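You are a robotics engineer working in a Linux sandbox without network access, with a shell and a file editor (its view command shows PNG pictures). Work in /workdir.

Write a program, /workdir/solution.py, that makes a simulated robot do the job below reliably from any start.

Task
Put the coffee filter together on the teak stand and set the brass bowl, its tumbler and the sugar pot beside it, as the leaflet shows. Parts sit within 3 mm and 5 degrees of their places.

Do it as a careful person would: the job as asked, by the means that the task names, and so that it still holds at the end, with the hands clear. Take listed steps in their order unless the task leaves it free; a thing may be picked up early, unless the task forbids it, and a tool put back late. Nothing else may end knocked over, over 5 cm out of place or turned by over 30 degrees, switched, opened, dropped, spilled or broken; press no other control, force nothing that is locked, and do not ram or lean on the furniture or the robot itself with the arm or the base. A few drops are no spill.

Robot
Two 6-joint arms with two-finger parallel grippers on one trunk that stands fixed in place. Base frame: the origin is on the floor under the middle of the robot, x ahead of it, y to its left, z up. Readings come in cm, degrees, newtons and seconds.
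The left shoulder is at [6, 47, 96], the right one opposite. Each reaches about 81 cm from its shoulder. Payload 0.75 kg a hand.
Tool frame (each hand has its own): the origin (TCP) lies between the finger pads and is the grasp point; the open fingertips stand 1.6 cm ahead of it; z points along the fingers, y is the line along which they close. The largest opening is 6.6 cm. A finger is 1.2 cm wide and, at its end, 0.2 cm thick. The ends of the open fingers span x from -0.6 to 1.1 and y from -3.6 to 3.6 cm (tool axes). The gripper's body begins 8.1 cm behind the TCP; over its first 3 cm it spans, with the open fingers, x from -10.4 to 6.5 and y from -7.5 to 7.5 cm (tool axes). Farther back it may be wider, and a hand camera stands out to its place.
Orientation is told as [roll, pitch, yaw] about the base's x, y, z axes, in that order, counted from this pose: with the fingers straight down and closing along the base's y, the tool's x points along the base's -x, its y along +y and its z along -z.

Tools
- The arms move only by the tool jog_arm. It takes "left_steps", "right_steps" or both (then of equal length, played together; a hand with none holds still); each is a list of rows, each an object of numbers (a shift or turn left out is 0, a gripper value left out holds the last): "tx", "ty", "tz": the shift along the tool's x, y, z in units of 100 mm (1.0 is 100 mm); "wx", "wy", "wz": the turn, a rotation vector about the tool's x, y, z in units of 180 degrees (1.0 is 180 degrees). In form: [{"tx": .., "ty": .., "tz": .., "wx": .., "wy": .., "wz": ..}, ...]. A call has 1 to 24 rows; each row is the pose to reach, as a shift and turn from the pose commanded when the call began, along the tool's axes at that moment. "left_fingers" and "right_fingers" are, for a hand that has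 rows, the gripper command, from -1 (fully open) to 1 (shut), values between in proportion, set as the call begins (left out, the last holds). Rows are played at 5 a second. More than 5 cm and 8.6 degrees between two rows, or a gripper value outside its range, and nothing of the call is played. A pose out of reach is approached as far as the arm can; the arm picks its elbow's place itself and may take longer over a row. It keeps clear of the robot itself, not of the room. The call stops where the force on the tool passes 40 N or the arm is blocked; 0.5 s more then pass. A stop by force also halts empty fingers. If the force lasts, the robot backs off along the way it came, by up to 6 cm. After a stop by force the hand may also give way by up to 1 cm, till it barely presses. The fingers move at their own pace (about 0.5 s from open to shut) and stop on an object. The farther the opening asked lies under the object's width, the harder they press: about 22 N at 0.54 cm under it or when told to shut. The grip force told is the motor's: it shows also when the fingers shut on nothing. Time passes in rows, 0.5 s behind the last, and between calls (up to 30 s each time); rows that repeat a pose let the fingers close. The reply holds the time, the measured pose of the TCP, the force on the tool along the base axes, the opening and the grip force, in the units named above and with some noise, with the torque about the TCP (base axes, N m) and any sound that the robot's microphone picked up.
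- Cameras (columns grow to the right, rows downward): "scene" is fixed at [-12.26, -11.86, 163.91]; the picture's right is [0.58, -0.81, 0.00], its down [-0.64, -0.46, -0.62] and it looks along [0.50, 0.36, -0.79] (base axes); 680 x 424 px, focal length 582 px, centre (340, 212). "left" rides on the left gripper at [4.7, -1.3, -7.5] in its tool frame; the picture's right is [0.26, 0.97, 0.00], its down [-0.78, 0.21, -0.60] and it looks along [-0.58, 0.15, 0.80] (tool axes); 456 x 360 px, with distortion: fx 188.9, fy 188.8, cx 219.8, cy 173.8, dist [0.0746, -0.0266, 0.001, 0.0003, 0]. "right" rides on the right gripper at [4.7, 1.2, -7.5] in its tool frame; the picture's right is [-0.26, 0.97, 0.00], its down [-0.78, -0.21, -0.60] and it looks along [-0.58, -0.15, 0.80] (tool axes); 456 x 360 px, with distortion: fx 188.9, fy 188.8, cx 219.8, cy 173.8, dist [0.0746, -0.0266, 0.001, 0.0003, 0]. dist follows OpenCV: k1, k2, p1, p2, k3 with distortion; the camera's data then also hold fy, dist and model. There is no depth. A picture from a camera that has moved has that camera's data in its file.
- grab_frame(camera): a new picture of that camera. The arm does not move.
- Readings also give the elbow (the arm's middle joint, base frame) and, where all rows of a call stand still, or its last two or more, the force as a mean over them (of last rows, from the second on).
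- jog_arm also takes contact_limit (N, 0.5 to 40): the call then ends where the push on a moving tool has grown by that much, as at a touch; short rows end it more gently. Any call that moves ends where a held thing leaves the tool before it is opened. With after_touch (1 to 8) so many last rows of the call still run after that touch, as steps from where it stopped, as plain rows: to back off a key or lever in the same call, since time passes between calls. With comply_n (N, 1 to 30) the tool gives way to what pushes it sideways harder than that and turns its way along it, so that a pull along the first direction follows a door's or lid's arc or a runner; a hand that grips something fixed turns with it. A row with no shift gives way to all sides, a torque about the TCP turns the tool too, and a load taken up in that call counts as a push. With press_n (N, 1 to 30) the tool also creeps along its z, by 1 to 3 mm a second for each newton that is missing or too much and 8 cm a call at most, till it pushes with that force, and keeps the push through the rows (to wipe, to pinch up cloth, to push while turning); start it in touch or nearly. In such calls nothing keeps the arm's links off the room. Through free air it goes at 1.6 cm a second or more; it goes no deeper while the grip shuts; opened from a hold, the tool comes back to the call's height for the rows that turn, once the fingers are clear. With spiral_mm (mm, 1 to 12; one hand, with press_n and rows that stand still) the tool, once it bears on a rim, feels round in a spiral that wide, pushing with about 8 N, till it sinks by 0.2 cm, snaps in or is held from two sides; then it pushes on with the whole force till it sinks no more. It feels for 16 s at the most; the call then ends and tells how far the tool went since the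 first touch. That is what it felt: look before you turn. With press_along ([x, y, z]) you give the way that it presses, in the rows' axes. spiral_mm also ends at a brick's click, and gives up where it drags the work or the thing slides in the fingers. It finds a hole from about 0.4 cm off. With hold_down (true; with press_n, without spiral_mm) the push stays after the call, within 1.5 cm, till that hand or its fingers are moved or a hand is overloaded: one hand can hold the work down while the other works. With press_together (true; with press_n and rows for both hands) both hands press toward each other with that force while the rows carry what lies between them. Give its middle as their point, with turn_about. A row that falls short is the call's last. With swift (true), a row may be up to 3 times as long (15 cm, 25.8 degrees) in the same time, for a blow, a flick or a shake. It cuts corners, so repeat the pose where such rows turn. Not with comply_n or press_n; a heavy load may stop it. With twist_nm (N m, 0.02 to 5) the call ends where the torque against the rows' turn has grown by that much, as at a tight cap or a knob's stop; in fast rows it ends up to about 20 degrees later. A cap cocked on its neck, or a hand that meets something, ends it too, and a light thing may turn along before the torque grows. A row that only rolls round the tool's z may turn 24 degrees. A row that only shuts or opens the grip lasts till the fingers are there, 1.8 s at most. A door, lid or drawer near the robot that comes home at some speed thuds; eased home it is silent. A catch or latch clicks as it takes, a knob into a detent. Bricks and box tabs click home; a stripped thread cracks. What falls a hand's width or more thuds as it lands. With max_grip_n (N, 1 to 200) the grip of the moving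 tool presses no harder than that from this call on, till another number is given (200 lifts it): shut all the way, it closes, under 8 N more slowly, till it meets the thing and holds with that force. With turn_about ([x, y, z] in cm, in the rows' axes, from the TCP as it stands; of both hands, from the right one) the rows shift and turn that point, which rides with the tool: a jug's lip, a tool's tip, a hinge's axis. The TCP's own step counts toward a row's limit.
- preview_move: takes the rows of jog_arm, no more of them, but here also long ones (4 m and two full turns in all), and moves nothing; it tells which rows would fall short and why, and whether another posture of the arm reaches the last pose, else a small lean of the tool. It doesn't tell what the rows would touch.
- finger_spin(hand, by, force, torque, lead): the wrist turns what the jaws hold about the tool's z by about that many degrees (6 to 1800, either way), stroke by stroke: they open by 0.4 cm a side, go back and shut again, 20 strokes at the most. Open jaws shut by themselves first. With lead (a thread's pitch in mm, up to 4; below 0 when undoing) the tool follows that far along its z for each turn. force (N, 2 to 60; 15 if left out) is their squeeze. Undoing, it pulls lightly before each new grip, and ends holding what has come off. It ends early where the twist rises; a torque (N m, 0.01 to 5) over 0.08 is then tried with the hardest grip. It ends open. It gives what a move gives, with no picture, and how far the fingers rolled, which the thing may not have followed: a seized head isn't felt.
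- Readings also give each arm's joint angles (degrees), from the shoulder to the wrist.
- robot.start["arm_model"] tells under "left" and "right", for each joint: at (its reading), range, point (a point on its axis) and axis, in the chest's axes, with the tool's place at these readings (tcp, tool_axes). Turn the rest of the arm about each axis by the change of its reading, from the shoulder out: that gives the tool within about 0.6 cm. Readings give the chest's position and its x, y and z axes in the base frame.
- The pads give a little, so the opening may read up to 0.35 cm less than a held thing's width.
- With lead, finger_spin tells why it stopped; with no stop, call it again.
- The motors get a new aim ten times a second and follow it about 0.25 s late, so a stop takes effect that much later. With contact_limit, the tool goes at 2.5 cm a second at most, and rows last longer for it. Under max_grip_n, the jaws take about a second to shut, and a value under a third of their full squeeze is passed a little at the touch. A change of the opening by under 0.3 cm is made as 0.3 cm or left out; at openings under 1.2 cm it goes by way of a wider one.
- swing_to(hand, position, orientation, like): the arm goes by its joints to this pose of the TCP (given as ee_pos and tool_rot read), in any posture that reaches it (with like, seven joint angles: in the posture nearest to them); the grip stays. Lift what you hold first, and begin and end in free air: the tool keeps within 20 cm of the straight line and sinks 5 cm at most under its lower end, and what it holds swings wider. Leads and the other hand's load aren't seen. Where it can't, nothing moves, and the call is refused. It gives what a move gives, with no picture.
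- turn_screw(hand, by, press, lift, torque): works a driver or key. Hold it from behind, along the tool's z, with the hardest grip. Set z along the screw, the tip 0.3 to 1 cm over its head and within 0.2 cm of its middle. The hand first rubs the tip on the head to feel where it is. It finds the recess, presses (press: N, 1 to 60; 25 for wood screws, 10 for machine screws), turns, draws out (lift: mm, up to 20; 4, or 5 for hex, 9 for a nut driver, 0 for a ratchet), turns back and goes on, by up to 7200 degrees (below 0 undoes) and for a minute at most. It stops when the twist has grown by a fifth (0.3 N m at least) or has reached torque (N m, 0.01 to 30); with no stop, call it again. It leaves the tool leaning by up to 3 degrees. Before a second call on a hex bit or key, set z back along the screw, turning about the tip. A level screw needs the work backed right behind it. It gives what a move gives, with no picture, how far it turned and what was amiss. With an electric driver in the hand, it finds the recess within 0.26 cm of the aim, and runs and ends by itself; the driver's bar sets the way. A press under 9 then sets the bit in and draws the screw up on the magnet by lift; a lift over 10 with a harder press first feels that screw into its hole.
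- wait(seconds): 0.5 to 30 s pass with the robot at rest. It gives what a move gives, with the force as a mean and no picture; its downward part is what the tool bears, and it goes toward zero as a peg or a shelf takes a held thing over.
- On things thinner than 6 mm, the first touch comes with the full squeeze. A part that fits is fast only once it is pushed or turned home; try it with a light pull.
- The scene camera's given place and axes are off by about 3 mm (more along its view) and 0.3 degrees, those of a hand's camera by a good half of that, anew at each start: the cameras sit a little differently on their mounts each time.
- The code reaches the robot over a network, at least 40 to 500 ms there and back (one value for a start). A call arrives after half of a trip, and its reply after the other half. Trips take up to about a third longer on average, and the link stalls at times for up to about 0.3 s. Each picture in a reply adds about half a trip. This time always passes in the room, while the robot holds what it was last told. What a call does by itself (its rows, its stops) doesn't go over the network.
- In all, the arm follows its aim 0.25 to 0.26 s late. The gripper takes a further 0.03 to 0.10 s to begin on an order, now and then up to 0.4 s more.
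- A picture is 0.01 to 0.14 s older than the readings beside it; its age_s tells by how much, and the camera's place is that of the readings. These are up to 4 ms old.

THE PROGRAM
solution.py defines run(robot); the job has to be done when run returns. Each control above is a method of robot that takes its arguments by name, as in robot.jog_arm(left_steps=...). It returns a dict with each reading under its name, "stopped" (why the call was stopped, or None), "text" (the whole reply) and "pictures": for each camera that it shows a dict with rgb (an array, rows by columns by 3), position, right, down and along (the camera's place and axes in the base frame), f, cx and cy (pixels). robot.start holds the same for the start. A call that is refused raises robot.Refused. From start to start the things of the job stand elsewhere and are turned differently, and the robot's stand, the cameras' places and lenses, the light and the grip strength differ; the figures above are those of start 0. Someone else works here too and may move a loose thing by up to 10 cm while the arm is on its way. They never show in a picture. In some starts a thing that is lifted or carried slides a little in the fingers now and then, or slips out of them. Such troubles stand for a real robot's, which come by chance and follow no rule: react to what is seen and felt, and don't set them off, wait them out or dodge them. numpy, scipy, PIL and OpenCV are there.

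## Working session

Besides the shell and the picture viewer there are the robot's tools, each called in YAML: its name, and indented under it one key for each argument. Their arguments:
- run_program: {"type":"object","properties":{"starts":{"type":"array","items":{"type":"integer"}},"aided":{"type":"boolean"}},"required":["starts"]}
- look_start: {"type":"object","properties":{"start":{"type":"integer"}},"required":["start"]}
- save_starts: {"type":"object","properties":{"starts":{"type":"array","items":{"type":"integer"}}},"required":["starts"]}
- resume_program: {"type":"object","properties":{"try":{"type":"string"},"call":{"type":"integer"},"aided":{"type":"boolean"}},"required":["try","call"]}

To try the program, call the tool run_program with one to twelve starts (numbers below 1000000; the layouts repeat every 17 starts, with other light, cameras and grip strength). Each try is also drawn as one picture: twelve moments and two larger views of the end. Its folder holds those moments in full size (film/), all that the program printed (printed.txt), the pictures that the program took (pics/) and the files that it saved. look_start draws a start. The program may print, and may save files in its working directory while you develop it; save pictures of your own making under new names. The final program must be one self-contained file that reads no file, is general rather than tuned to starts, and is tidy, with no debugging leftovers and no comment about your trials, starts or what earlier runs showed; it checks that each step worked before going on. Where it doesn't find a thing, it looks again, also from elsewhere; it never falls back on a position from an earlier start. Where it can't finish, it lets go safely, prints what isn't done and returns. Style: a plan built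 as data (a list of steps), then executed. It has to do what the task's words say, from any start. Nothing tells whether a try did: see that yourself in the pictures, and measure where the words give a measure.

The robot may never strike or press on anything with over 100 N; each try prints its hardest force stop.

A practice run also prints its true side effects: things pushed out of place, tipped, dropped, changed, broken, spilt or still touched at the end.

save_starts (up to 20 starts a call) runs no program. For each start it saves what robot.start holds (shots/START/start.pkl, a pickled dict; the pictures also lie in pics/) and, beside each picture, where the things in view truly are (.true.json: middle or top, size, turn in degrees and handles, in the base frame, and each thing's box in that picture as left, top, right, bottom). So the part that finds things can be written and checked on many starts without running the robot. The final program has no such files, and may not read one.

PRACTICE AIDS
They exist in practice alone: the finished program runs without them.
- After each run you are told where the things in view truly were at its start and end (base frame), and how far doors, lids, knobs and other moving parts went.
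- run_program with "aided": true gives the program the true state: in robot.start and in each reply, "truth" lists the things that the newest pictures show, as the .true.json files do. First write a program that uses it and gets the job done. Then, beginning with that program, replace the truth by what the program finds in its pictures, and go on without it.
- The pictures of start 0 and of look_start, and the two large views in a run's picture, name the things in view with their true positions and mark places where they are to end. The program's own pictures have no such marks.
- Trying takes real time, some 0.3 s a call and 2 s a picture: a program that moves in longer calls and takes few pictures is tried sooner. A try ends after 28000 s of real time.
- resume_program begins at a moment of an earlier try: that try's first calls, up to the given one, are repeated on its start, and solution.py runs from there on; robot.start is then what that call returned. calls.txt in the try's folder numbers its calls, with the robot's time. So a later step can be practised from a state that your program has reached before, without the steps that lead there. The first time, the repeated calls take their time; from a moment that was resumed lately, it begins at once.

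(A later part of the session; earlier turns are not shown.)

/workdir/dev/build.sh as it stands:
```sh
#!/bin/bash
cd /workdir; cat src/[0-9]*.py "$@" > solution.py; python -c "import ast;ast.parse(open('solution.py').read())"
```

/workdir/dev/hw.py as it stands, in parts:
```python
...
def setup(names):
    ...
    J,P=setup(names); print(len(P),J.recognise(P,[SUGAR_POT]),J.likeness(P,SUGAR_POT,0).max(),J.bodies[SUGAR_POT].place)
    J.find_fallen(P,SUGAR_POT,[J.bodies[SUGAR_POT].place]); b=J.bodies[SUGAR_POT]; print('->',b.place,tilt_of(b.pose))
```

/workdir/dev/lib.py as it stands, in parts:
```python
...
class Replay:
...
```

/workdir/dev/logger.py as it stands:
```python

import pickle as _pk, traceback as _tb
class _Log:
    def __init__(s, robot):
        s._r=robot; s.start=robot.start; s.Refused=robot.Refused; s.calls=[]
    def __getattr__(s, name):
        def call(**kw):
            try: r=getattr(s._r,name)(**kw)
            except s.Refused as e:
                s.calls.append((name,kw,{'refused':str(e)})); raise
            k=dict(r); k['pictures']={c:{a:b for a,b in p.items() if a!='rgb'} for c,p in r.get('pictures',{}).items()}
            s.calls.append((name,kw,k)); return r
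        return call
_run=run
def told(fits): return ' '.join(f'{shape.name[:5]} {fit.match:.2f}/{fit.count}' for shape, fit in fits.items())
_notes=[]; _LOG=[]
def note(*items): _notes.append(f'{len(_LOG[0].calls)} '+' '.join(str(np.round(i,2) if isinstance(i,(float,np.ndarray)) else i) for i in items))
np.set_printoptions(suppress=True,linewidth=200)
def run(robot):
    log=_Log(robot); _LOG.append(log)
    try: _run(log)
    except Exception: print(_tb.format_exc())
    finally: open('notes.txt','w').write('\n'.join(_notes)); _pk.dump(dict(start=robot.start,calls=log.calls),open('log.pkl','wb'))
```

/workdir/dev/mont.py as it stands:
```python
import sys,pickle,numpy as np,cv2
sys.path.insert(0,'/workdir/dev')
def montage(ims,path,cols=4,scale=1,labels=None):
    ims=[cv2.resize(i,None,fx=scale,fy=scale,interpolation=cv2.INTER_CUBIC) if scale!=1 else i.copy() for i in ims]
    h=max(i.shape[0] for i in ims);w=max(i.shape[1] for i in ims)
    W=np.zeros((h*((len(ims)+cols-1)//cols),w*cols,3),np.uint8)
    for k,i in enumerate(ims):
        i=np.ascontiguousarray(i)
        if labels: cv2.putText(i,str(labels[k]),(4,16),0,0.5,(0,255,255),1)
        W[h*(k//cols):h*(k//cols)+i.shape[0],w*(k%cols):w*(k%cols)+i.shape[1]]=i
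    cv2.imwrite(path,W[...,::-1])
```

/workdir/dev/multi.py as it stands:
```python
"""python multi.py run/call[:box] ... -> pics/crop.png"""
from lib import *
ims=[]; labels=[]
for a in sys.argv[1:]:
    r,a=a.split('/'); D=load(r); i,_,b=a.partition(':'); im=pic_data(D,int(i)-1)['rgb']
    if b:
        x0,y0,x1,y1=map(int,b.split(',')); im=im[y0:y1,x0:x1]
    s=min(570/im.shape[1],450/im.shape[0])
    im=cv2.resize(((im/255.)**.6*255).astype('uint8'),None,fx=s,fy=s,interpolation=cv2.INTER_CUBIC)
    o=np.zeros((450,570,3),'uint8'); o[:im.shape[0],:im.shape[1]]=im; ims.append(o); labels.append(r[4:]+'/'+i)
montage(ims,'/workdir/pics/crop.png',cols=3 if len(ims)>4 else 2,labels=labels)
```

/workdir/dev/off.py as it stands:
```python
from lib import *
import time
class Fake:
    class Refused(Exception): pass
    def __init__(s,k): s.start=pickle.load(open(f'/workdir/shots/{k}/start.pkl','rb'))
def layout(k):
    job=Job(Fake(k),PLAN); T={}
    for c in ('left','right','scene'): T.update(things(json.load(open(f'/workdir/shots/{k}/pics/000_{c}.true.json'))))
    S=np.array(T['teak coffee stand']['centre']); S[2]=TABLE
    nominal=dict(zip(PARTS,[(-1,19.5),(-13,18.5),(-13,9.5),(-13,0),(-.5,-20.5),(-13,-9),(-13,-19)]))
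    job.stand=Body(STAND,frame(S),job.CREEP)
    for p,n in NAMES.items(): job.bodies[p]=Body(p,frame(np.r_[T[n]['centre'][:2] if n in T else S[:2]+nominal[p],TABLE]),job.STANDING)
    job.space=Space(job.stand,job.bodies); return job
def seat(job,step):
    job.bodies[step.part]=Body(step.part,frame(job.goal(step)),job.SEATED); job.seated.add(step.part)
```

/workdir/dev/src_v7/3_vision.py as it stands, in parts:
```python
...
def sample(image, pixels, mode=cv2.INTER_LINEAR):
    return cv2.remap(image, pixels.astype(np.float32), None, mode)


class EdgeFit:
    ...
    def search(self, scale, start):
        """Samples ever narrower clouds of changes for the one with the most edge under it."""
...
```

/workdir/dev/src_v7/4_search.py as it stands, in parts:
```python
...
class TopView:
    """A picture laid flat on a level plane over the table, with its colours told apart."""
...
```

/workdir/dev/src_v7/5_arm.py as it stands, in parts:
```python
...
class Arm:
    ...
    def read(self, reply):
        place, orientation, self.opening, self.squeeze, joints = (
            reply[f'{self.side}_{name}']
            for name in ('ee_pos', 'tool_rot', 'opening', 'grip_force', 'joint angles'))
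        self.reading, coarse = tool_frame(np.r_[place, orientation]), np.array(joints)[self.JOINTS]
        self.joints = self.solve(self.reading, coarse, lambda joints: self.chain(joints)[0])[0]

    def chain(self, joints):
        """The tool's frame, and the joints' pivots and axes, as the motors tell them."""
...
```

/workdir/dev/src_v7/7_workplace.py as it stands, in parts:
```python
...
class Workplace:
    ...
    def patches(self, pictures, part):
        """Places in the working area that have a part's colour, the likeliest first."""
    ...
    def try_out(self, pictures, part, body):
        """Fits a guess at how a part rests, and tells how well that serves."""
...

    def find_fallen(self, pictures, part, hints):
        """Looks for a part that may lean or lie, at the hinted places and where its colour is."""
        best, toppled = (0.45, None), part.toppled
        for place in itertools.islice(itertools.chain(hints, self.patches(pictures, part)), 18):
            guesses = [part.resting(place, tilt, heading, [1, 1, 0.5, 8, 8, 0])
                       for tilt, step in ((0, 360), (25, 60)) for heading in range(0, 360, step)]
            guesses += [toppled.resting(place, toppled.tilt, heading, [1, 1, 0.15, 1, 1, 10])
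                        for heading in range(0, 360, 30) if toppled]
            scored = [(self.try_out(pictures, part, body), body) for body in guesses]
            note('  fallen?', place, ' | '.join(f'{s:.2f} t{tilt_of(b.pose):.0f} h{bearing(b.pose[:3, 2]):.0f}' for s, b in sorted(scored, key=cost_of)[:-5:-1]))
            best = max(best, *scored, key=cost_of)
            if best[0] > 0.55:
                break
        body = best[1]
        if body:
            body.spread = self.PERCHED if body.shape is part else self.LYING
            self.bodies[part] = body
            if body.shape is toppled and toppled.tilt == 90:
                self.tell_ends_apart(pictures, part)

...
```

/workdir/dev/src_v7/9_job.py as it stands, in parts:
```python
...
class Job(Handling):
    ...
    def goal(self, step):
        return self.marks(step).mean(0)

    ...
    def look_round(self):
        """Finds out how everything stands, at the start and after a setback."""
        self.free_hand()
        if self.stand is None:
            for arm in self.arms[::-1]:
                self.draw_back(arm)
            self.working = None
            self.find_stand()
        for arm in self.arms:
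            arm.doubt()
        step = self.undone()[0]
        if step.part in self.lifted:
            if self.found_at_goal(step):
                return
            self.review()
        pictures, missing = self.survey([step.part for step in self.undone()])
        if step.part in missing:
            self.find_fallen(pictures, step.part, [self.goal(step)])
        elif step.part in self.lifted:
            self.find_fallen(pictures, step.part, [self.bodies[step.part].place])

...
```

```bash
cd /workdir; export OMP_NUM_THREADS=1 OPENBLAS_NUM_THREADS=1; python - <<'E'
import glob,re
for f in sorted(glob.glob('runs/0[23]*/notes.txt')):
    if int(f[5:8])<24: continue
    L=open(f).read().split('\n')+['']
    for k,l in enumerate(L):
        if re.match(r'\d+ survey \d+ \[\]',l) and 'fallen?' in L[k+1]:
            s=[]
            for m in L[k+1:]:
                if 'fallen?' not in m: break
                g=re.search(r'\[(.*?)\] ([\d.]+) (t\d+)',m); s.append((','.join('%.0f'%float(x) for x in g[1].split()[:2]),g[2],g[3]))
            nxt=[m for m in L[k:] if ' grasp ' in m][:1]
            if float(s[0][1])<0.62: print(f[5:17],l.split()[0],nxt and nxt[0].split()[2:4],len(s),s[0],max(s,key=lambda x:x[1]) if len(s)>1 else '')
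E
python - <<'E'
def sub(p,old,new):
    s=open(p).read(); assert s.count(old)==1,old; open(p,'w').write(s.replace(old,new))
sub('src/7_workplace.py','''    def find_fallen(self, pictures, part, hints):
        """Looks for a part that may lean or lie, at the hinted places and where its colour is."""
        best, toppled = (0.45, None), part.toppled
        for place in itertools.islice(itertools.chain(hints, self.patches(pictures, part)), 18):
''','''    def find_fallen(self, pictures, part, hint, credit=0):
        """Looks for a part that may lean or lie, at a hinted place and where its colour is.

        The hinted place starts with a `credit` if something else already speaks for it.
        """
        best, toppled = (0.45, None), part.toppled
        for place in itertools.chain([hint], itertools.islice(self.patches(pictures, part), 17)):
''')
sub('src/7_workplace.py','''            scored = [(self.try_out(pictures, part, body), body) for body in guesses]
''','''            scored = [(self.try_out(pictures, part, body) + credit * (place is hint), body)
                      for body in guesses]
''')
sub('src/9_job.py','self.find_fallen(pictures, step.part, [self.goal(step)])','self.find_fallen(pictures, step.part, self.goal(step))')
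sub('src/9_job.py','self.find_fallen(pictures, step.part, [self.bodies[step.part].place])','self.find_fallen(pictures, step.part, self.bodies[step.part].place, credit=0.08)')
E
sed -i 's/\[J.bodies\[SUGAR_POT\].place\])/J.bodies[SUGAR_POT].place,0.08)/' dev/hw.py; cd dev; python hw.py | cut -c1-120; sed -n 1,60p x3.py
```

```text
027_start1/n 424 ['sugar', 'pot'] 1 ('38,2', '0.58', 't6') 
031_start227 332 ['sugar', 'pot'] 1 ('34,-17', '0.59', 't4') 
4 [] 1.2590348 [39.67 -0.67 76.  ]
  fallen? [39.67 -0.67 76.  ] 0.65 t2 h-100 | 0.65 t2 h-89 | 0.65 t1 h-94 | 0.65 t2 h-83
-> [40.15 -0.47 76.04] 1.9154359177986053
4 [] 1.2576044 [40. -1. 76.]
  fallen? [40. -1. 76.] 0.65 t2 h-90 | 0.64 t2 h-92 | 0.64 t2 h-88 | 0.64 t3 h-96
-> [40.14 -0.49 75.99] 1.9400586764055794

_NAMES=dict(zip([s.part for s in PLAN],['empty lower pot','upper coffee pot','coffee plunger','filter lid','brass bowl','brass tumbler','sugar pot']))
def _truth(log,name):
    for n,k,r in reversed(log.calls):
        for t in r.get('truth') or []:
            if t['name']==name: return t
class _Drop(Job):
    """Practice only: opens the fingers once per part somewhere on its way, to try the recovery."""
    def bring(self,arm,choose,rise):
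        part=self.grasp.part
        if part in self.todo and self.grasp.load.shape is part and part is self.undone()[0].part:
            self.todo.remove(part)
            way=spaced([arm.pose(),*self.space.route(arm,raised(choose(arm,arm.held)[1],rise),arm.opening)],2.5)
            k=self.rng.integers(1,int(len(way)*.8)); arm.move(*way[:k+1])
            if self.rng.random()<self.tip and part is not BOWL:
                with suppress(Trouble):
                    p=arm.pose(); p[2]+=1; p[4]+=55 if part not in (LID,PLUNGER) else 70; arm.move(p,pace=2)
            t0=_truth(self.robot,_NAMES[part])
            with suppress(Trouble): arm.grip(min(6.6,arm.opening+2.5))
            with suppress(Trouble): arm.move(raised(arm.pose(),3))
            arm.grip(0); self.robot.wait(seconds=2); t=_truth(self.robot,_NAMES[part]); S=self.stand.place
            print('DROP',len(self.robot.calls),part.name,np.round(t0['centre']-S,1),'->',np.round(t['centre']-S,1),t['tilt'])
        return super().bring(arm,choose,rise)
def _run(robot):
    job=_Drop(robot,PLAN); job.rng=np.random.default_rng(int(robot.start['pictures']['scene']['rgb'].sum())); job.SETBACKS=6; job.tip=.6
    job.todo=[s.part for s in PLAN if job.rng.random()<.45]
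    job.carry_out()
```

```bash
cd /workdir; dev/build.sh dev/logger.py dev/x3.py; tail -3 solution.py; awk 'length>100 && !/note\(/' src/*.py
```

```text
    job=_Drop(robot,PLAN); job.rng=np.random.default_rng(int(robot.start['pictures']['scene']['rgb'].sum())); job.SETBACKS=6; job.tip=.6
    job.todo=[s.part for s in PLAN if job.rng.random()<.45]
    job.carry_out()
```

run_program:
  starts: [241,229,231,222]
  aided: true

```text
start 241: the program ran to its end; ended at 1042 s after 463 calls; force stops 0; side effects: none; picture: runs/034_start241/film.png
truly, at the start (base frame, cm): empty lower pot middle [50.2, 36.7, 79.0], turned -81.0 degrees; upper coffee pot middle [39.0, 35.8, 79.6], turned -90.0 degrees; coffee plunger middle [36.8, 25.9, 78.0], turned -170.0 degrees; filter lid middle [39.0, 18.1, 77.3], turned -90.0 degrees; brass bowl middle [50.0, -2.7, 78.0], turned -90.0 degrees; brass tumbler middle [37.0, 9.7, 79.7], turned -80.0 degrees; sugar pot middle [39.4, 0.4, 78.1], turned 96.0 degrees; cucumber round middle [40.8, -14.3, 77.5], turned 52.0 degrees; cucumber round middle [40.8, -21.8, 77.5], turned 115.0 degrees; tomato round middle [48.2, -18.0, 77.6], turned 134.0 degrees; tomato ketchup bottle flip lid middle [62.5, 20.0, 96.0], turned to -0.0 degrees (shut 0.0, open 150.0); pale wooden board middle [44.5, -25.5, 76.6], turned -90.0 degrees; tomato round middle [48.2, -25.5, 77.6], turned 6.0 degrees; teak coffee stand middle [50.5, 17.3, 76.9], turned -90.0 degrees; small steel dip bowl middle [61.2, 0.0, 77.8], turned 90.0 degrees; cucumber round middle [40.8, -29.2, 77.5], turned -11.0 degrees
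truly, at the end (base frame, cm): empty lower pot middle [50.5, 26.9, 80.0], turned -117.0 degrees; upper coffee pot middle [50.5, 26.9, 85.6], turned -135.0 degrees; filter lid middle [50.5, 26.9, 89.6], turned -89.0 degrees; brass bowl middle [50.4, 17.2, 79.0], turned -23.0 degrees; brass tumbler middle [50.4, 17.2, 81.1], turned -146.0 degrees; sugar pot middle [50.4, 7.7, 79.1], turned 124.0 degrees; cucumber round middle [40.8, -36.8, 77.5], turned 139.0 degrees; leaflet middle [44.4, 63.5, 89.3], turned -90.0 degrees; tomato round middle [48.2, -33.0, 77.6], turned -83.0 degrees; cucumber round middle [40.8, -21.8, 77.5], turned 115.0 degrees; pale wooden board middle [44.5, -25.5, 76.6], turned -90.0 degrees; tomato round middle [48.2, -25.5, 77.6], turned 6.0 degrees
truly, parts that move: tomato ketchup bottle flip lid turns from 0 (shut) to 150 (open) degrees: -0 at the start, -0 to -0 on the way, -0 at the end; dial turns from 0 (shut) to 355 (open) degrees: 0 at the start, 0 to 0 on the way, 0 at the end; lunch box lid turns from 0 (shut) to 105 (open) degrees: -0 at the start, -0 to -0 on the way, -0 at the end
Setback: the plunger is not where it was
DROP 190 brass bowl [-0.4 -1.2  4.6] -> [-0.4 -1.2  3.8] 0
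Setback: the brass bowl has slipped out
DROP 253 brass tumbler [-10.4  -4.7  11.6] -> [-3.9 -7.7  4.1] 85
Setback: the brass tumbler has slipped out
Setback: the brass tumbler had to be stood up
DROP 396 sugar pot [ -9.8 -15.1   4.5] -> [ -9.9 -15.1   2.1] 0
Setback: the sugar pot has slipped out
All parts are in their places.

start 229: the program ran to its end; ended at 1011 s after 358 calls; force stops 0; side effects: cf plunger on the floor; picture: runs/034_start229/film.png
truly, at the start (base frame, cm): empty lower pot middle [47.1, 31.8, 79.0], turned -94.0 degrees; upper coffee pot middle [34.0, 30.8, 79.6], turned -90.0 degrees; coffee plunger middle [30.5, 22.8, 78.0], turned -33.0 degrees; filter lid middle [33.4, 11.4, 77.3], turned -71.0 degrees; brass bowl middle [45.0, -7.7, 78.0], turned -90.0 degrees; brass tumbler middle [33.8, 0.8, 79.7], turned -84.0 degrees; sugar pot middle [34.7, -7.8, 78.1], turned -156.0 degrees; cucumber round middle [35.8, -19.3, 77.5], turned 52.0 degrees; tomato ketchup bottle flip lid middle [57.5, 15.0, 96.0], turned to -0.0 degrees (shut 0.0, open 150.0); tomato round middle [43.2, -23.0, 77.6], turned 134.0 degrees; cucumber round middle [35.8, -26.8, 77.5], turned 115.0 degrees; small steel dip bowl middle [56.2, -5.0, 77.8], turned 90.0 degrees; teak coffee stand middle [45.5, 12.3, 76.9], turned -90.0 degrees; dial middle [56.0, 28.0, 80.8], turned to 0.0 degrees (shut 0.0, open 355.0); leaflet middle [39.4, 58.5, 89.3], turned -90.0 degrees; tomato ketchup bottle middle [57.5, 15.0, 85.8], turned 82.0 degrees
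truly, at the end (base frame, cm): empty lower pot middle [45.5, 21.9, 80.0], turned -123.0 degrees; upper coffee pot middle [45.5, 21.9, 85.6], turned -146.0 degrees; filter lid middle [33.4, 11.4, 77.3], turned -71.0 degrees; brass bowl middle [45.0, -7.7, 78.0], turned -90.0 degrees; brass tumbler middle [33.8, 0.8, 79.7], turned -84.0 degrees; sugar pot middle [34.7, -7.8, 78.1], turned -156.0 degrees; cucumber round middle [35.8, -41.8, 77.5], turned 139.0 degrees; cucumber round middle [35.8, -34.2, 77.5], turned -11.0 degrees; leaflet middle [44.4, 59.3, 89.3], turned -77.0 degrees; tomato round middle [43.2, -38.0, 77.6], turned -83.0 degrees; cucumber round middle [35.8, -26.8, 77.5], turned 115.0 degrees; pale wooden board middle [39.5, -30.5, 76.6], turned -90.0 degrees; tomato round middle [43.2, -30.5, 77.6], turned 6.0 degrees; cucumber round middle [35.8, -19.3, 77.5], turned 52.0 degrees; tomato round middle [43.2, -23.0, 77.6], turned 134.0 degrees; tomato ketchup bottle flip lid middle [57.5, 15.0, 96.0], turned to -0.0 degrees (shut 0.0, open 150.0)
truly, parts that move: tomato ketchup bottle flip lid turns from 0 (shut) to 150 (open) degrees: -0 at the start, -0 to -0 on the way, -0 at the end; dial turns from 0 (shut) to 355 (open) degrees: 0 at the start, 0 to 0 on the way, 0 at the end; lunch box lid turns from 0 (shut) to 105 (open) degrees: -0 at the start, -0 to -0 on the way, -0 at the end
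DROP 33 lower pot [-0.7  9.5  5.9] -> [-0.3  8.8  4. ] 0
Setback: the lower pot has slipped out
DROP 58 upper pot [-12.3  17.2  11. ] -> [-14.4  16.    3.6] 0
Setback: the upper pot has slipped out
DROP 129 plunger [-16.8   9.9  19.9] -> [-48.   17.4 -74.6] 117
Setback: the plunger has slipped out
Setback: the plunger is not to be seen
Setback: the plunger is not where it was
Setback: the plunger is not where it was
Setback: the plunger is not where it was
Setback: the plunger is not where it was
Not done: plunger, lid, brass bowl, brass tumbler, sugar pot

start 231: the program ran to its end; ended at 627 s after 197 calls; force stops 0; side effects: none; picture: runs/034_start231/film.png
truly, at the start (base frame, cm): empty lower pot middle [50.9, 37.4, 79.0], turned -115.0 degrees; upper coffee pot middle [36.7, 35.3, 79.6], turned 149.0 degrees; coffee plunger middle [36.3, 25.8, 78.0], turned -97.0 degrees; filter lid middle [36.6, 17.7, 77.3], turned 92.0 degrees; brass bowl middle [50.0, -2.7, 78.0], turned -90.0 degrees; brass tumbler middle [36.3, 9.7, 79.7], turned -89.0 degrees; sugar pot middle [35.2, -1.0, 78.1], turned 73.0 degrees; cucumber round middle [40.8, -14.3, 77.5], turned 52.0 degrees; cucumber round middle [40.8, -21.8, 77.5], turned 115.0 degrees; tomato round middle [48.2, -18.0, 77.6], turned 134.0 degrees; tomato ketchup bottle flip lid middle [62.5, 20.0, 96.0], turned to -0.0 degrees (shut 0.0, open 150.0); pale wooden board middle [44.5, -25.5, 76.6], turned -90.0 degrees; tomato round middle [48.2, -25.5, 77.6], turned 6.0 degrees; teak coffee stand middle [50.5, 17.3, 76.9], turned -90.0 degrees; small steel dip bowl middle [61.2, 0.0, 77.8], turned 90.0 degrees; cucumber round middle [40.8, -29.2, 77.5], turned -11.0 degrees
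truly, at the end (base frame, cm): empty lower pot middle [50.7, 36.1, 79.0], turned -129.0 degrees; upper coffee pot middle [36.7, 35.3, 79.6], turned 149.0 degrees; coffee plunger middle [36.3, 25.8, 78.0], turned -97.0 degrees; filter lid middle [36.6, 17.7, 77.3], turned 92.0 degrees; brass bowl middle [50.0, -2.7, 78.0], turned -90.0 degrees; brass tumbler middle [36.3, 9.7, 79.7], turned -89.0 degrees; sugar pot middle [35.2, -1.0, 78.1], turned 73.0 degrees; cucumber round middle [40.8, -36.8, 77.5], turned 139.0 degrees; leaflet middle [44.4, 63.5, 89.3], turned -90.0 degrees; cucumber round middle [40.8, -29.2, 77.5], turned -11.0 degrees; tomato round middle [48.2, -33.0, 77.6], turned -83.0 degrees; cucumber round middle [40.8, -21.8, 77.5], turned 115.0 degrees; pale wooden board middle [44.5, -25.5, 76.6], turned -90.0 degrees; tomato round middle [48.2, -25.5, 77.6], turned 6.0 degrees
truly, parts that move: tomato ketchup bottle flip lid turns from 0 (shut) to 150 (open) degrees: -0 at the start, -0 to -0 on the way, -0 at the end; dial turns from 0 (shut) to 355 (open) degrees: 0 at the start, 0 to 0 on the way, 0 at the end; lunch box lid turns from 0 (shut) to 105 (open) degrees: -0 at the start, -0 to -0 on the way, -0 at the end
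DROP 36 lower pot [ 0.5 19.9  3.5] -> [ 0.5 19.9  3. ] 0
Setback: the lower pot has slipped out
Setback: the lower pot is not where it was
Setback: the lower pot is not where it was
Setback: the lower pot is not where it was
Setback: the lower pot is not where it was
Setback: the stand is not where it was
Not done: lower pot, upper pot, plunger, lid, brass bowl, brass tumbler, sugar pot

start 222: the program ran to its end; ended at 1384 s after 590 calls; force stops 0; side effects: cf tumbler on the floor; cf tumbler is still touched; picture: runs/034_start222/film.png
truly, at the start (base frame, cm): empty lower pot middle [50.0, 36.9, 79.0], turned -80.0 degrees; upper coffee pot middle [37.0, 36.0, 79.6], turned 112.0 degrees; coffee plunger middle [36.0, 27.1, 78.0], turned -99.0 degrees; filter lid middle [38.1, 16.8, 77.3], turned -103.0 degrees; brass bowl middle [50.3, -4.1, 78.0], turned 93.0 degrees; brass tumbler middle [35.9, 7.8, 79.7], turned -91.0 degrees; sugar pot middle [37.2, -0.6, 78.1], turned 15.0 degrees; cucumber round middle [40.8, -14.2, 77.5], turned 52.0 degrees; tomato ketchup bottle flip lid middle [62.5, 20.0, 96.0], turned to -0.0 degrees (shut 0.0, open 150.0); cucumber round middle [40.8, -21.7, 77.5], turned 115.0 degrees; tomato round middle [48.2, -18.0, 77.6], turned 134.0 degrees; teak coffee stand middle [50.5, 17.3, 76.9], turned -90.0 degrees; pale wooden board middle [44.5, -25.5, 76.6], turned -90.0 degrees; cucumber round middle [40.8, -29.2, 77.5], turned -11.0 degrees; tomato ketchup bottle middle [62.5, 20.0, 85.8], turned 82.0 degrees; tomato round middle [48.2, -25.5, 77.6], turned 6.0 degrees
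truly, at the end (base frame, cm): empty lower pot middle [50.5, 26.8, 80.0], turned -178.0 degrees; upper coffee pot middle [50.5, 26.8, 85.6], turned 88.0 degrees; filter lid middle [50.5, 26.9, 89.6], turned -120.0 degrees; brass bowl middle [50.5, 17.2, 79.0], turned 170.0 degrees; brass tumbler middle [18.6, 3.0, 7.2], turned -84.0 degrees; sugar pot middle [37.2, -0.6, 78.1], turned 15.0 degrees; cucumber round middle [40.8, -36.8, 77.5], turned 139.0 degrees; leaflet middle [44.4, 63.9, 89.3], turned -90.0 degrees; tomato round middle [48.2, -32.9, 77.6], turned -83.0 degrees; cucumber round middle [40.8, -21.7, 77.5], turned 115.0 degrees; pale wooden board middle [44.5, -25.5, 76.6], turned -90.0 degrees; tomato round middle [48.2, -25.5, 77.6], turned 6.0 degrees
truly, parts that move: tomato ketchup bottle flip lid turns from 0 (shut) to 150 (open) degrees: -0 at the start, -0 to -0 on the way, -0 at the end; dial turns from 0 (shut) to 355 (open) degrees: 0 at the start, 0 to 0 on the way, 0 at the end; lunch box lid turns from 0 (shut) to 105 (open) degrees: -0 at the start, -0 to -0 on the way, -0 at the end; sandwich press switch turns from -7 (shut) to 7 (open) degrees: -7 at the start, -7 to -7 on the way, -7 at the end
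DROP 34 lower pot [-0.2 15.3  5.9] -> [-0.4 22.1  2.9] 90
Setback: the lower pot has slipped out
Setback: the lower pot had to be stood up
DROP 164 upper pot [-12.   18.4  13.5] -> [-11.   18.6   3.6] 0
Setback: the upper pot has slipped out
DROP 315 brass bowl [ 0.7 -5.6  6.3] -> [ 0.5 -5.7  3.8] 0
Setback: the brass bowl has slipped out
DROP 384 brass tumbler [-14.1  -8.6  11. ] -> [-31.5 -13.6 -68.8] 81
Setback: the brass tumbler has slipped out
Setback: the brass tumbler is not to be seen
Setback: the brass tumbler is not where it was
Setback: the brass tumbler is not to be seen
Setback: the brass tumbler is not to be seen
Setback: the brass tumbler is not to be seen
Not done: brass tumbler, sugar pot
```

```bash
cd /workdir; export OMP_NUM_THREADS=1 OPENBLAS_NUM_THREADS=1; python - <<'E'
import re
L=open('runs/034_start231/notes.txt').read().split('\n')
for l in L:
    g=re.match(r'(\d+) +fallen\? (\[.*?\]) (\S+ \S+ \S+)',l)
    if g:
        if float(g[3].split()[0])>0.42: print(g[1],'  fallen',g[2],g[3])
    else: print(l[:130])
E
```

```text
17 survey 4 []
17 grasp lower pot 3.0 left 4.6 [ 50.49  37.52  80.74   0.   -30.    50.  ]
20 sight lower pot 0.6485791 [50.88 37.36 76.  ] 0.0 0.55
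22 sight lower pot 0.6583593 [50.92 37.34 76.  ] 0.0 0.04
31 load lower 0.60/177 teak  0.00/0 [50.72 37.35 77.74] 1.11 [2.44 0.05 3.93] 5.62
37 SETBACK the lower pot has slipped out
41 inspect lower pot True -0.06911831
55 survey 4 []
55   fallen [50.67 37.   76.  ] 0.47 t3 h-124
55   fallen [ 29.   -10.67  76.  ] 0.52 t90 h90
58 ends [0.09 0.   0.   0.   0.  ]
58 grasp lower pot 8.97 left 3.0 [ 26.8   -9.6   79.04 -33.76 -25.62 -74.01]
60 sight lower pot 0.35244274 [ 26.72 -12.35  78.92] 89.98 0.0
60 SETBACK the lower pot is not where it was
65 inspect lower pot True -0.06759818
79 survey 4 []
79   fallen [50.67 37.   76.  ] 0.49 t90 h48
79   fallen [ 29.   -10.67  76.  ] 0.50 t90 h-90
82 ends [-0.09  0.    0.    0.    0.  ]
82 grasp lower pot 9.41 left 3.0 [ 26.81 -10.09  79.01 -33.69 -25.73 -74.13]
84 sight lower pot 0.3623746 [ 26.73 -12.85  78.89] 90.06 0.0
84 SETBACK the lower pot is not where it was
89 inspect lower pot True -0.08102738
103 survey 4 []
103   fallen [50.67 37.   76.  ] 0.50 t90 h-134
103   fallen [ 29.   -10.67  76.  ] 0.53 t90 h-90
106 ends [-0.09  0.    0.    0.    0.  ]
106 grasp lower pot 9.66 left 3.0 [ 26.76  -9.97  79.   -33.8  -25.91 -74.14]
108 sight lower pot 0.35709405 [ 26.68 -12.73  78.9 ] 90.27 0.0
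108 SETBACK the lower pot is not where it was
113 inspect lower pot True -0.06671503
127 survey 4 []
127   fallen [50.67 37.   76.  ] 0.48 t90 h-133
127   fallen [ 29.   -10.67  76.  ] 0.53 t90 h-90
130 ends [-0.08  0.    0.    0.    0.  ]
130 grasp lower pot 9.57 left 3.0 [ 26.78 -10.13  79.02 -33.78 -25.92 -74.  ]
132 sight lower pot 0.36858076 [ 26.7  -12.88  78.91] 90.27 0.0
132 SETBACK the lower pot is not where it was
137 inspect lower pot True -0.04370096
151 survey 4 []
151   fallen [50.67 37.   76.  ] 0.50 t3 h-122
151 grasp lower pot 1.24 left 3.4 [ 50.76  37.    79.52   1.03 -27.97  40.12]
154 sight lower pot 0.63543993 [50.68 36.89 75.81] 0.51 0.21
156 sight lower pot 0.6077182 [50.67 36.88 75.83] 0.41 0.02
163 load lower 0.60/175 teak  0.64/16 [50.59 36.76 77.63] 1.58 [1.62 0.06 3.12] 5.69
165    slide? 0.510426 175 [1.61 0.07 3.13] 1.97
165    slide? 0.53703827 175 [1.63 0.04 3.11] 1.89
165    slide? 0.5418322 175 [1.63 0.05 3.11] 1.9
165    slide? 0.1108681 175 [3.09 0.01 4.97] 5.61
165    slide? 0.11582398 175 [2.55 0.04 5.63] 1.06
165    slide? 0.10230872 175 [2.38 0.02 5.83] 2.74
172 load lower 0.61/175 teak  0.46/81 [49.99 26.75 79.09] 0.47 [1.63 0.02 3.12] 5.69
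175 load lower 0.59/175 teak  0.48/74 [50.13 26.83 78.11] 0.1 [1.64 0.03 3.12] 5.69
180 load lower 0.60/175 teak  0.36/79 [50.52 26.83 77.32] 0.94 [1.62 0.04 3.13] 5.69
180 SETBACK the stand is not where it was
191 aside [ 50.44  36.07  79.52  -0.4  -25.42  36.09] 1.53
```

```bash
cd /workdir/dev; export OMP_NUM_THREADS=1 OPENBLAS_NUM_THREADS=1; python - <<'E'
import glob,re,numpy as np
v=[]
for f in sorted(glob.glob('../runs/0[23]*/notes.txt')):
    if int(f[8:11])<27: continue
    for l in open(f):
        g=re.match(r'(\d+) load (\S+) \S+ teak +([\d.]+)/(\d+)',l)
        if g and int(g[4])>30: v.append((float(g[3]),f[8:20],g[1],g[2]))
v.sort(); print(len(v),np.percentile([x[0] for x in v],[1,5,25,50]),v[:14])
E
ls fallen cases | head -50 | tr '\n' ' '; cat fl.py | head -40; cat > hy.py <<'E'
from lib import *
R=Replay('034_start231')
ns={'__name__':'x'}; exec(open(R.D['dir']+'/solution.py').read().split('import pickle as _pk')[0],ns)
ns['note']=lambda *a:None
for i in (46,48,53,55,60,172,180):
    print(i,R.D['calls'][i-1][0],end=' ')
E
python hy.py; python multi.py 034_start231/55 034_start231/60 034_start231/172 034_start231/180
```

```text
1016 [0.47 0.51 0.59 0.65] [(0.36, '034_start231', '180', 'lower'), (0.42, '033_start241', '210', 'brass'), (0.43, '029_start226', '187', 'brass'), (0.43, '029_start231', '190', 'brass'), (0.45, '029_start231', '40', 'lower'), (0.45, '034_start222', '365', 'brass'), (0.46, '033_start236', '50', 'lower'), (0.46, '034_start231', '172', 'lower'), (0.46, '034_start241', '43', 'lower'), (0.47, '028_start221', '193', 'brass'), (0.47, '029_start231', '187', 'brass'), (0.47, '029_start231', '45', 'lower'), (0.47, '031_start224', '224', 'brass'), (0.47, '034_start222', '360', 'brass')]
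cases: 010_start4.pkl 011_start0.pkl 011_start11.pkl 011_start6.pkl 011_start8.pkl 014_start6.pkl 014_start7.pkl  fallen: 015_start11_216.pkl 015_start11_241.pkl 015_start11_266.pkl 015_start11_291.pkl 015_start11_316.pkl 016_start111_106.pkl 016_start111_137.pkl 016_start111_168.pkl 016_start111_199.pkl 016_start111_230.pkl 020_start11_112.pkl 020_start11_50.pkl 020_start11_81.pkl 020_start1_117.pkl 020_start1_51.pkl 020_start1_84.pkl 020_start2_189.pkl 020_start2_49.pkl 020_start4_136.pkl 020_start4_168.pkl 020_start4_200.pkl 020_start6_182.pkl 020_start6_49.pkl 020_start8_80.pkl 020_start9_111.pkl 020_start9_81.pkl from off import *
BY={p.name:p for p in PARTS}
def case(f):
    C=pickle.load(open(f,'rb')); job=Job(Fake(0),PLAN); job.stand=Body(STAND,C['stand'],job.CREEP)
    job.bodies={BY[n]:Body(BY[n],p,job.STANDING) for n,p in C['bodies'].items() if n not in C['missing']}
    job.seated={BY[n] for n in C['seated']}
    full=layout(int(C['start'].split('start')[1])%17); job.space=full.space; job.space.stand=job.stand; job.space.bodies=job.bodies
    pics=[]
    for d in C['pictures']:
        p=Picture.__new__(Picture); vars(p).update(d); p.rgb=p.rgb.astype(np.float32); p.tone=cv2.GaussianBlur(np.sqrt(p.rgb+4),(0,0),.6); pics.append(p)
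    part=BY[C['bad'][0]]; t=C['truth'][NAMES[part]]
    centre=np.array(t['centre'])+np.r_[job.stand.place[:2]-full.stand.place[:2],0]
    return job,pics,part,centre,t
46 grab_frame 48 grab_frame 53 grab_frame 55 grab_frame 60 grab_frame 172 grab_frame 180 grab_frame 
```

View /workdir/pics/crop.png

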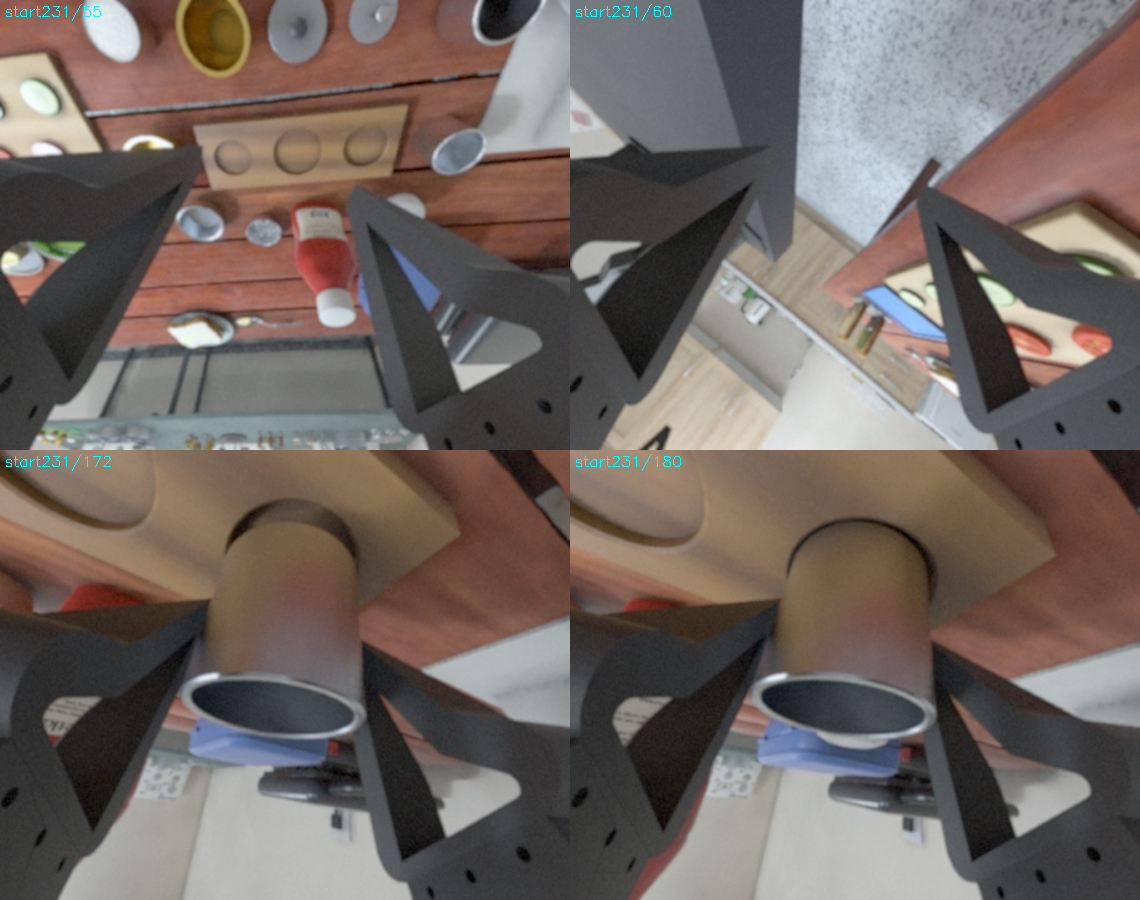

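```bash
cd /workdir/dev; export OMP_NUM_THREADS=1 OPENBLAS_NUM_THREADS=1; sed -n 1,62p ../src/6_planning.py; cat off.py | head -30; cat > hz.py <<'E'
from hw import *
J,P=setup(['303_right','305_right','311_left','313_left'])
ims=[]
for p in P:
    v=TopView(p,0); im=(sample(p.rgb,v.pixels)*v.known[...,None]).astype('uint8').copy()
    for dx,c in ((-24,(0,255,0)),(-20,(255,255,0)),(-16,(0,255,255))): im[int((50.5+dx-12)*3),::4]=c
    ims.append(cv2.resize(im[::-1,::-1],None,fx=2,fy=2))
montage(ims,'/workdir/pics/crop.png',cols=2,labels=list('abcd'))
E
python hz.py
```

```text
# ---------------------------------------------------------------------------------- planning

Grasp = namedtuple('Grasp', 'cost arm part load yaw')

IMPOSSIBLE = 100
cost_of = operator.itemgetter(0)

HAND = np.array([[x, y, -9.7, 1.7] for x in (-1.4, 1.4) for y in (-6, -3, 0, 3, 6)]
                + [[4.8, y, -8.9, 1.9] for y in (-1.3, 1.3)]
                + [[-8.3, 0, -10.8, 2.4], [-7.5, 0, -13, 2.4], [-4.5, 0, -12, 2.4],
                   [0, 0, -13.5, 4], [0, 0, -17, 3.5], [0, 0, -20, 3.5]])
FINGER = np.array([[0.3, 0.1, 1.2, 0.5], [0.3, 0.4, -0.2, 0.75], [0.4, 0.8, -1.8, 1.1],
                   [0.4, 1.1, -3.5, 1.5], [0.7, 1.4, -5.8, 2.1]])


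def planned_hold(part, grip, lean, side):
    """The part's frame in the tool's when it is gripped with this lean, on this side."""
    axes = tool_frame([0, 0, 0, -side * grip.roll, lean, 0])[:3, :3]
    contact = grip.height * UP
    if grip.kind == 'wall':
        lip = part.radius - grip.width / 2 - 0.11 * grip.depth
        contact += side * lip * unit(axes[:, 1] * [1, 1, 0]) - [0.4 * grip.depth * axes[0, 2], 0, 0]
    return inverse(frame(contact - axes @ grip.contact, axes))


def holding_poses(hold, place, yaws):
    """Tool poses at these yaws that have the held part upright with its foot on the place."""
    pose = tool_pose(inverse(hold))
    yaws = np.asarray(yaws, float)
    poses = np.zeros(yaws.shape + (6,)) + pose
    poses[..., :3] = place + turn((yaws - pose[5])[..., None] * UP) @ pose[:3]
    poses[..., 5] = yaws
    return poses


class Space:
    """The room that the hand has among the parts.

    The leaflet and tall kitchen things stand behind and to the left of the working area, so the
    hand keeps within that area or above them, as far as it can.
    """
    TALL, PLATFORM_TOP, PLATFORM_FRONT = 28.0, 83.0, 23.0

    def __init__(self, stand, bodies):
        self.stand, self.bodies = stand, bodies
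        places = np.array([body.place for body in (stand, *bodies.values())])
        places = carry(inverse(stand.pose), places)
        (front, right, _), (back, left, _) = places.min(0), places.max(0)
        self.back = STAND.half_depth + 2.5
        self.left = max(left + 3, STAND.half_width + 10)
        self.front = min(front, -12) - 5
        grid = np.mgrid[front - 2:back:7j, right:self.left - 2.5:17j, :1]
        self.spots = carry(stand.pose, grid.reshape(3, -1).T)

    def without(self, part):
        """The room as it will be once a part is picked up."""
        space = copy.copy(self)
        space.bodies = {other: body for other, body in self.bodies.items() if other is not part}
        return space

    def judge(self, arm, poses, opening, touching=None, load=None):
        """For each pose: room to the joint limits, gap to things, and overhang out of the area.
from lib import *
import time
class Fake:
    class Refused(Exception): pass
    def __init__(s,k): s.start=pickle.load(open(f'/workdir/shots/{k}/start.pkl','rb'))
def layout(k):
    job=Job(Fake(k),PLAN); T={}
    for c in ('left','right','scene'): T.update(things(json.load(open(f'/workdir/shots/{k}/pics/000_{c}.true.json'))))
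    S=np.array(T['teak coffee stand']['centre']); S[2]=TABLE
    nominal=dict(zip(PARTS,[(-1,19.5),(-13,18.5),(-13,9.5),(-13,0),(-.5,-20.5),(-13,-9),(-13,-19)]))
    job.stand=Body(STAND,frame(S),job.CREEP)
    for p,n in NAMES.items(): job.bodies[p]=Body(p,frame(np.r_[T[n]['centre'][:2] if n in T else S[:2]+nominal[p],TABLE]),job.STANDING)
    job.space=Space(job.stand,job.bodies); return job
def seat(job,step):
    job.bodies[step.part]=Body(step.part,frame(job.goal(step)),job.SEATED); job.seated.add(step.part)
```

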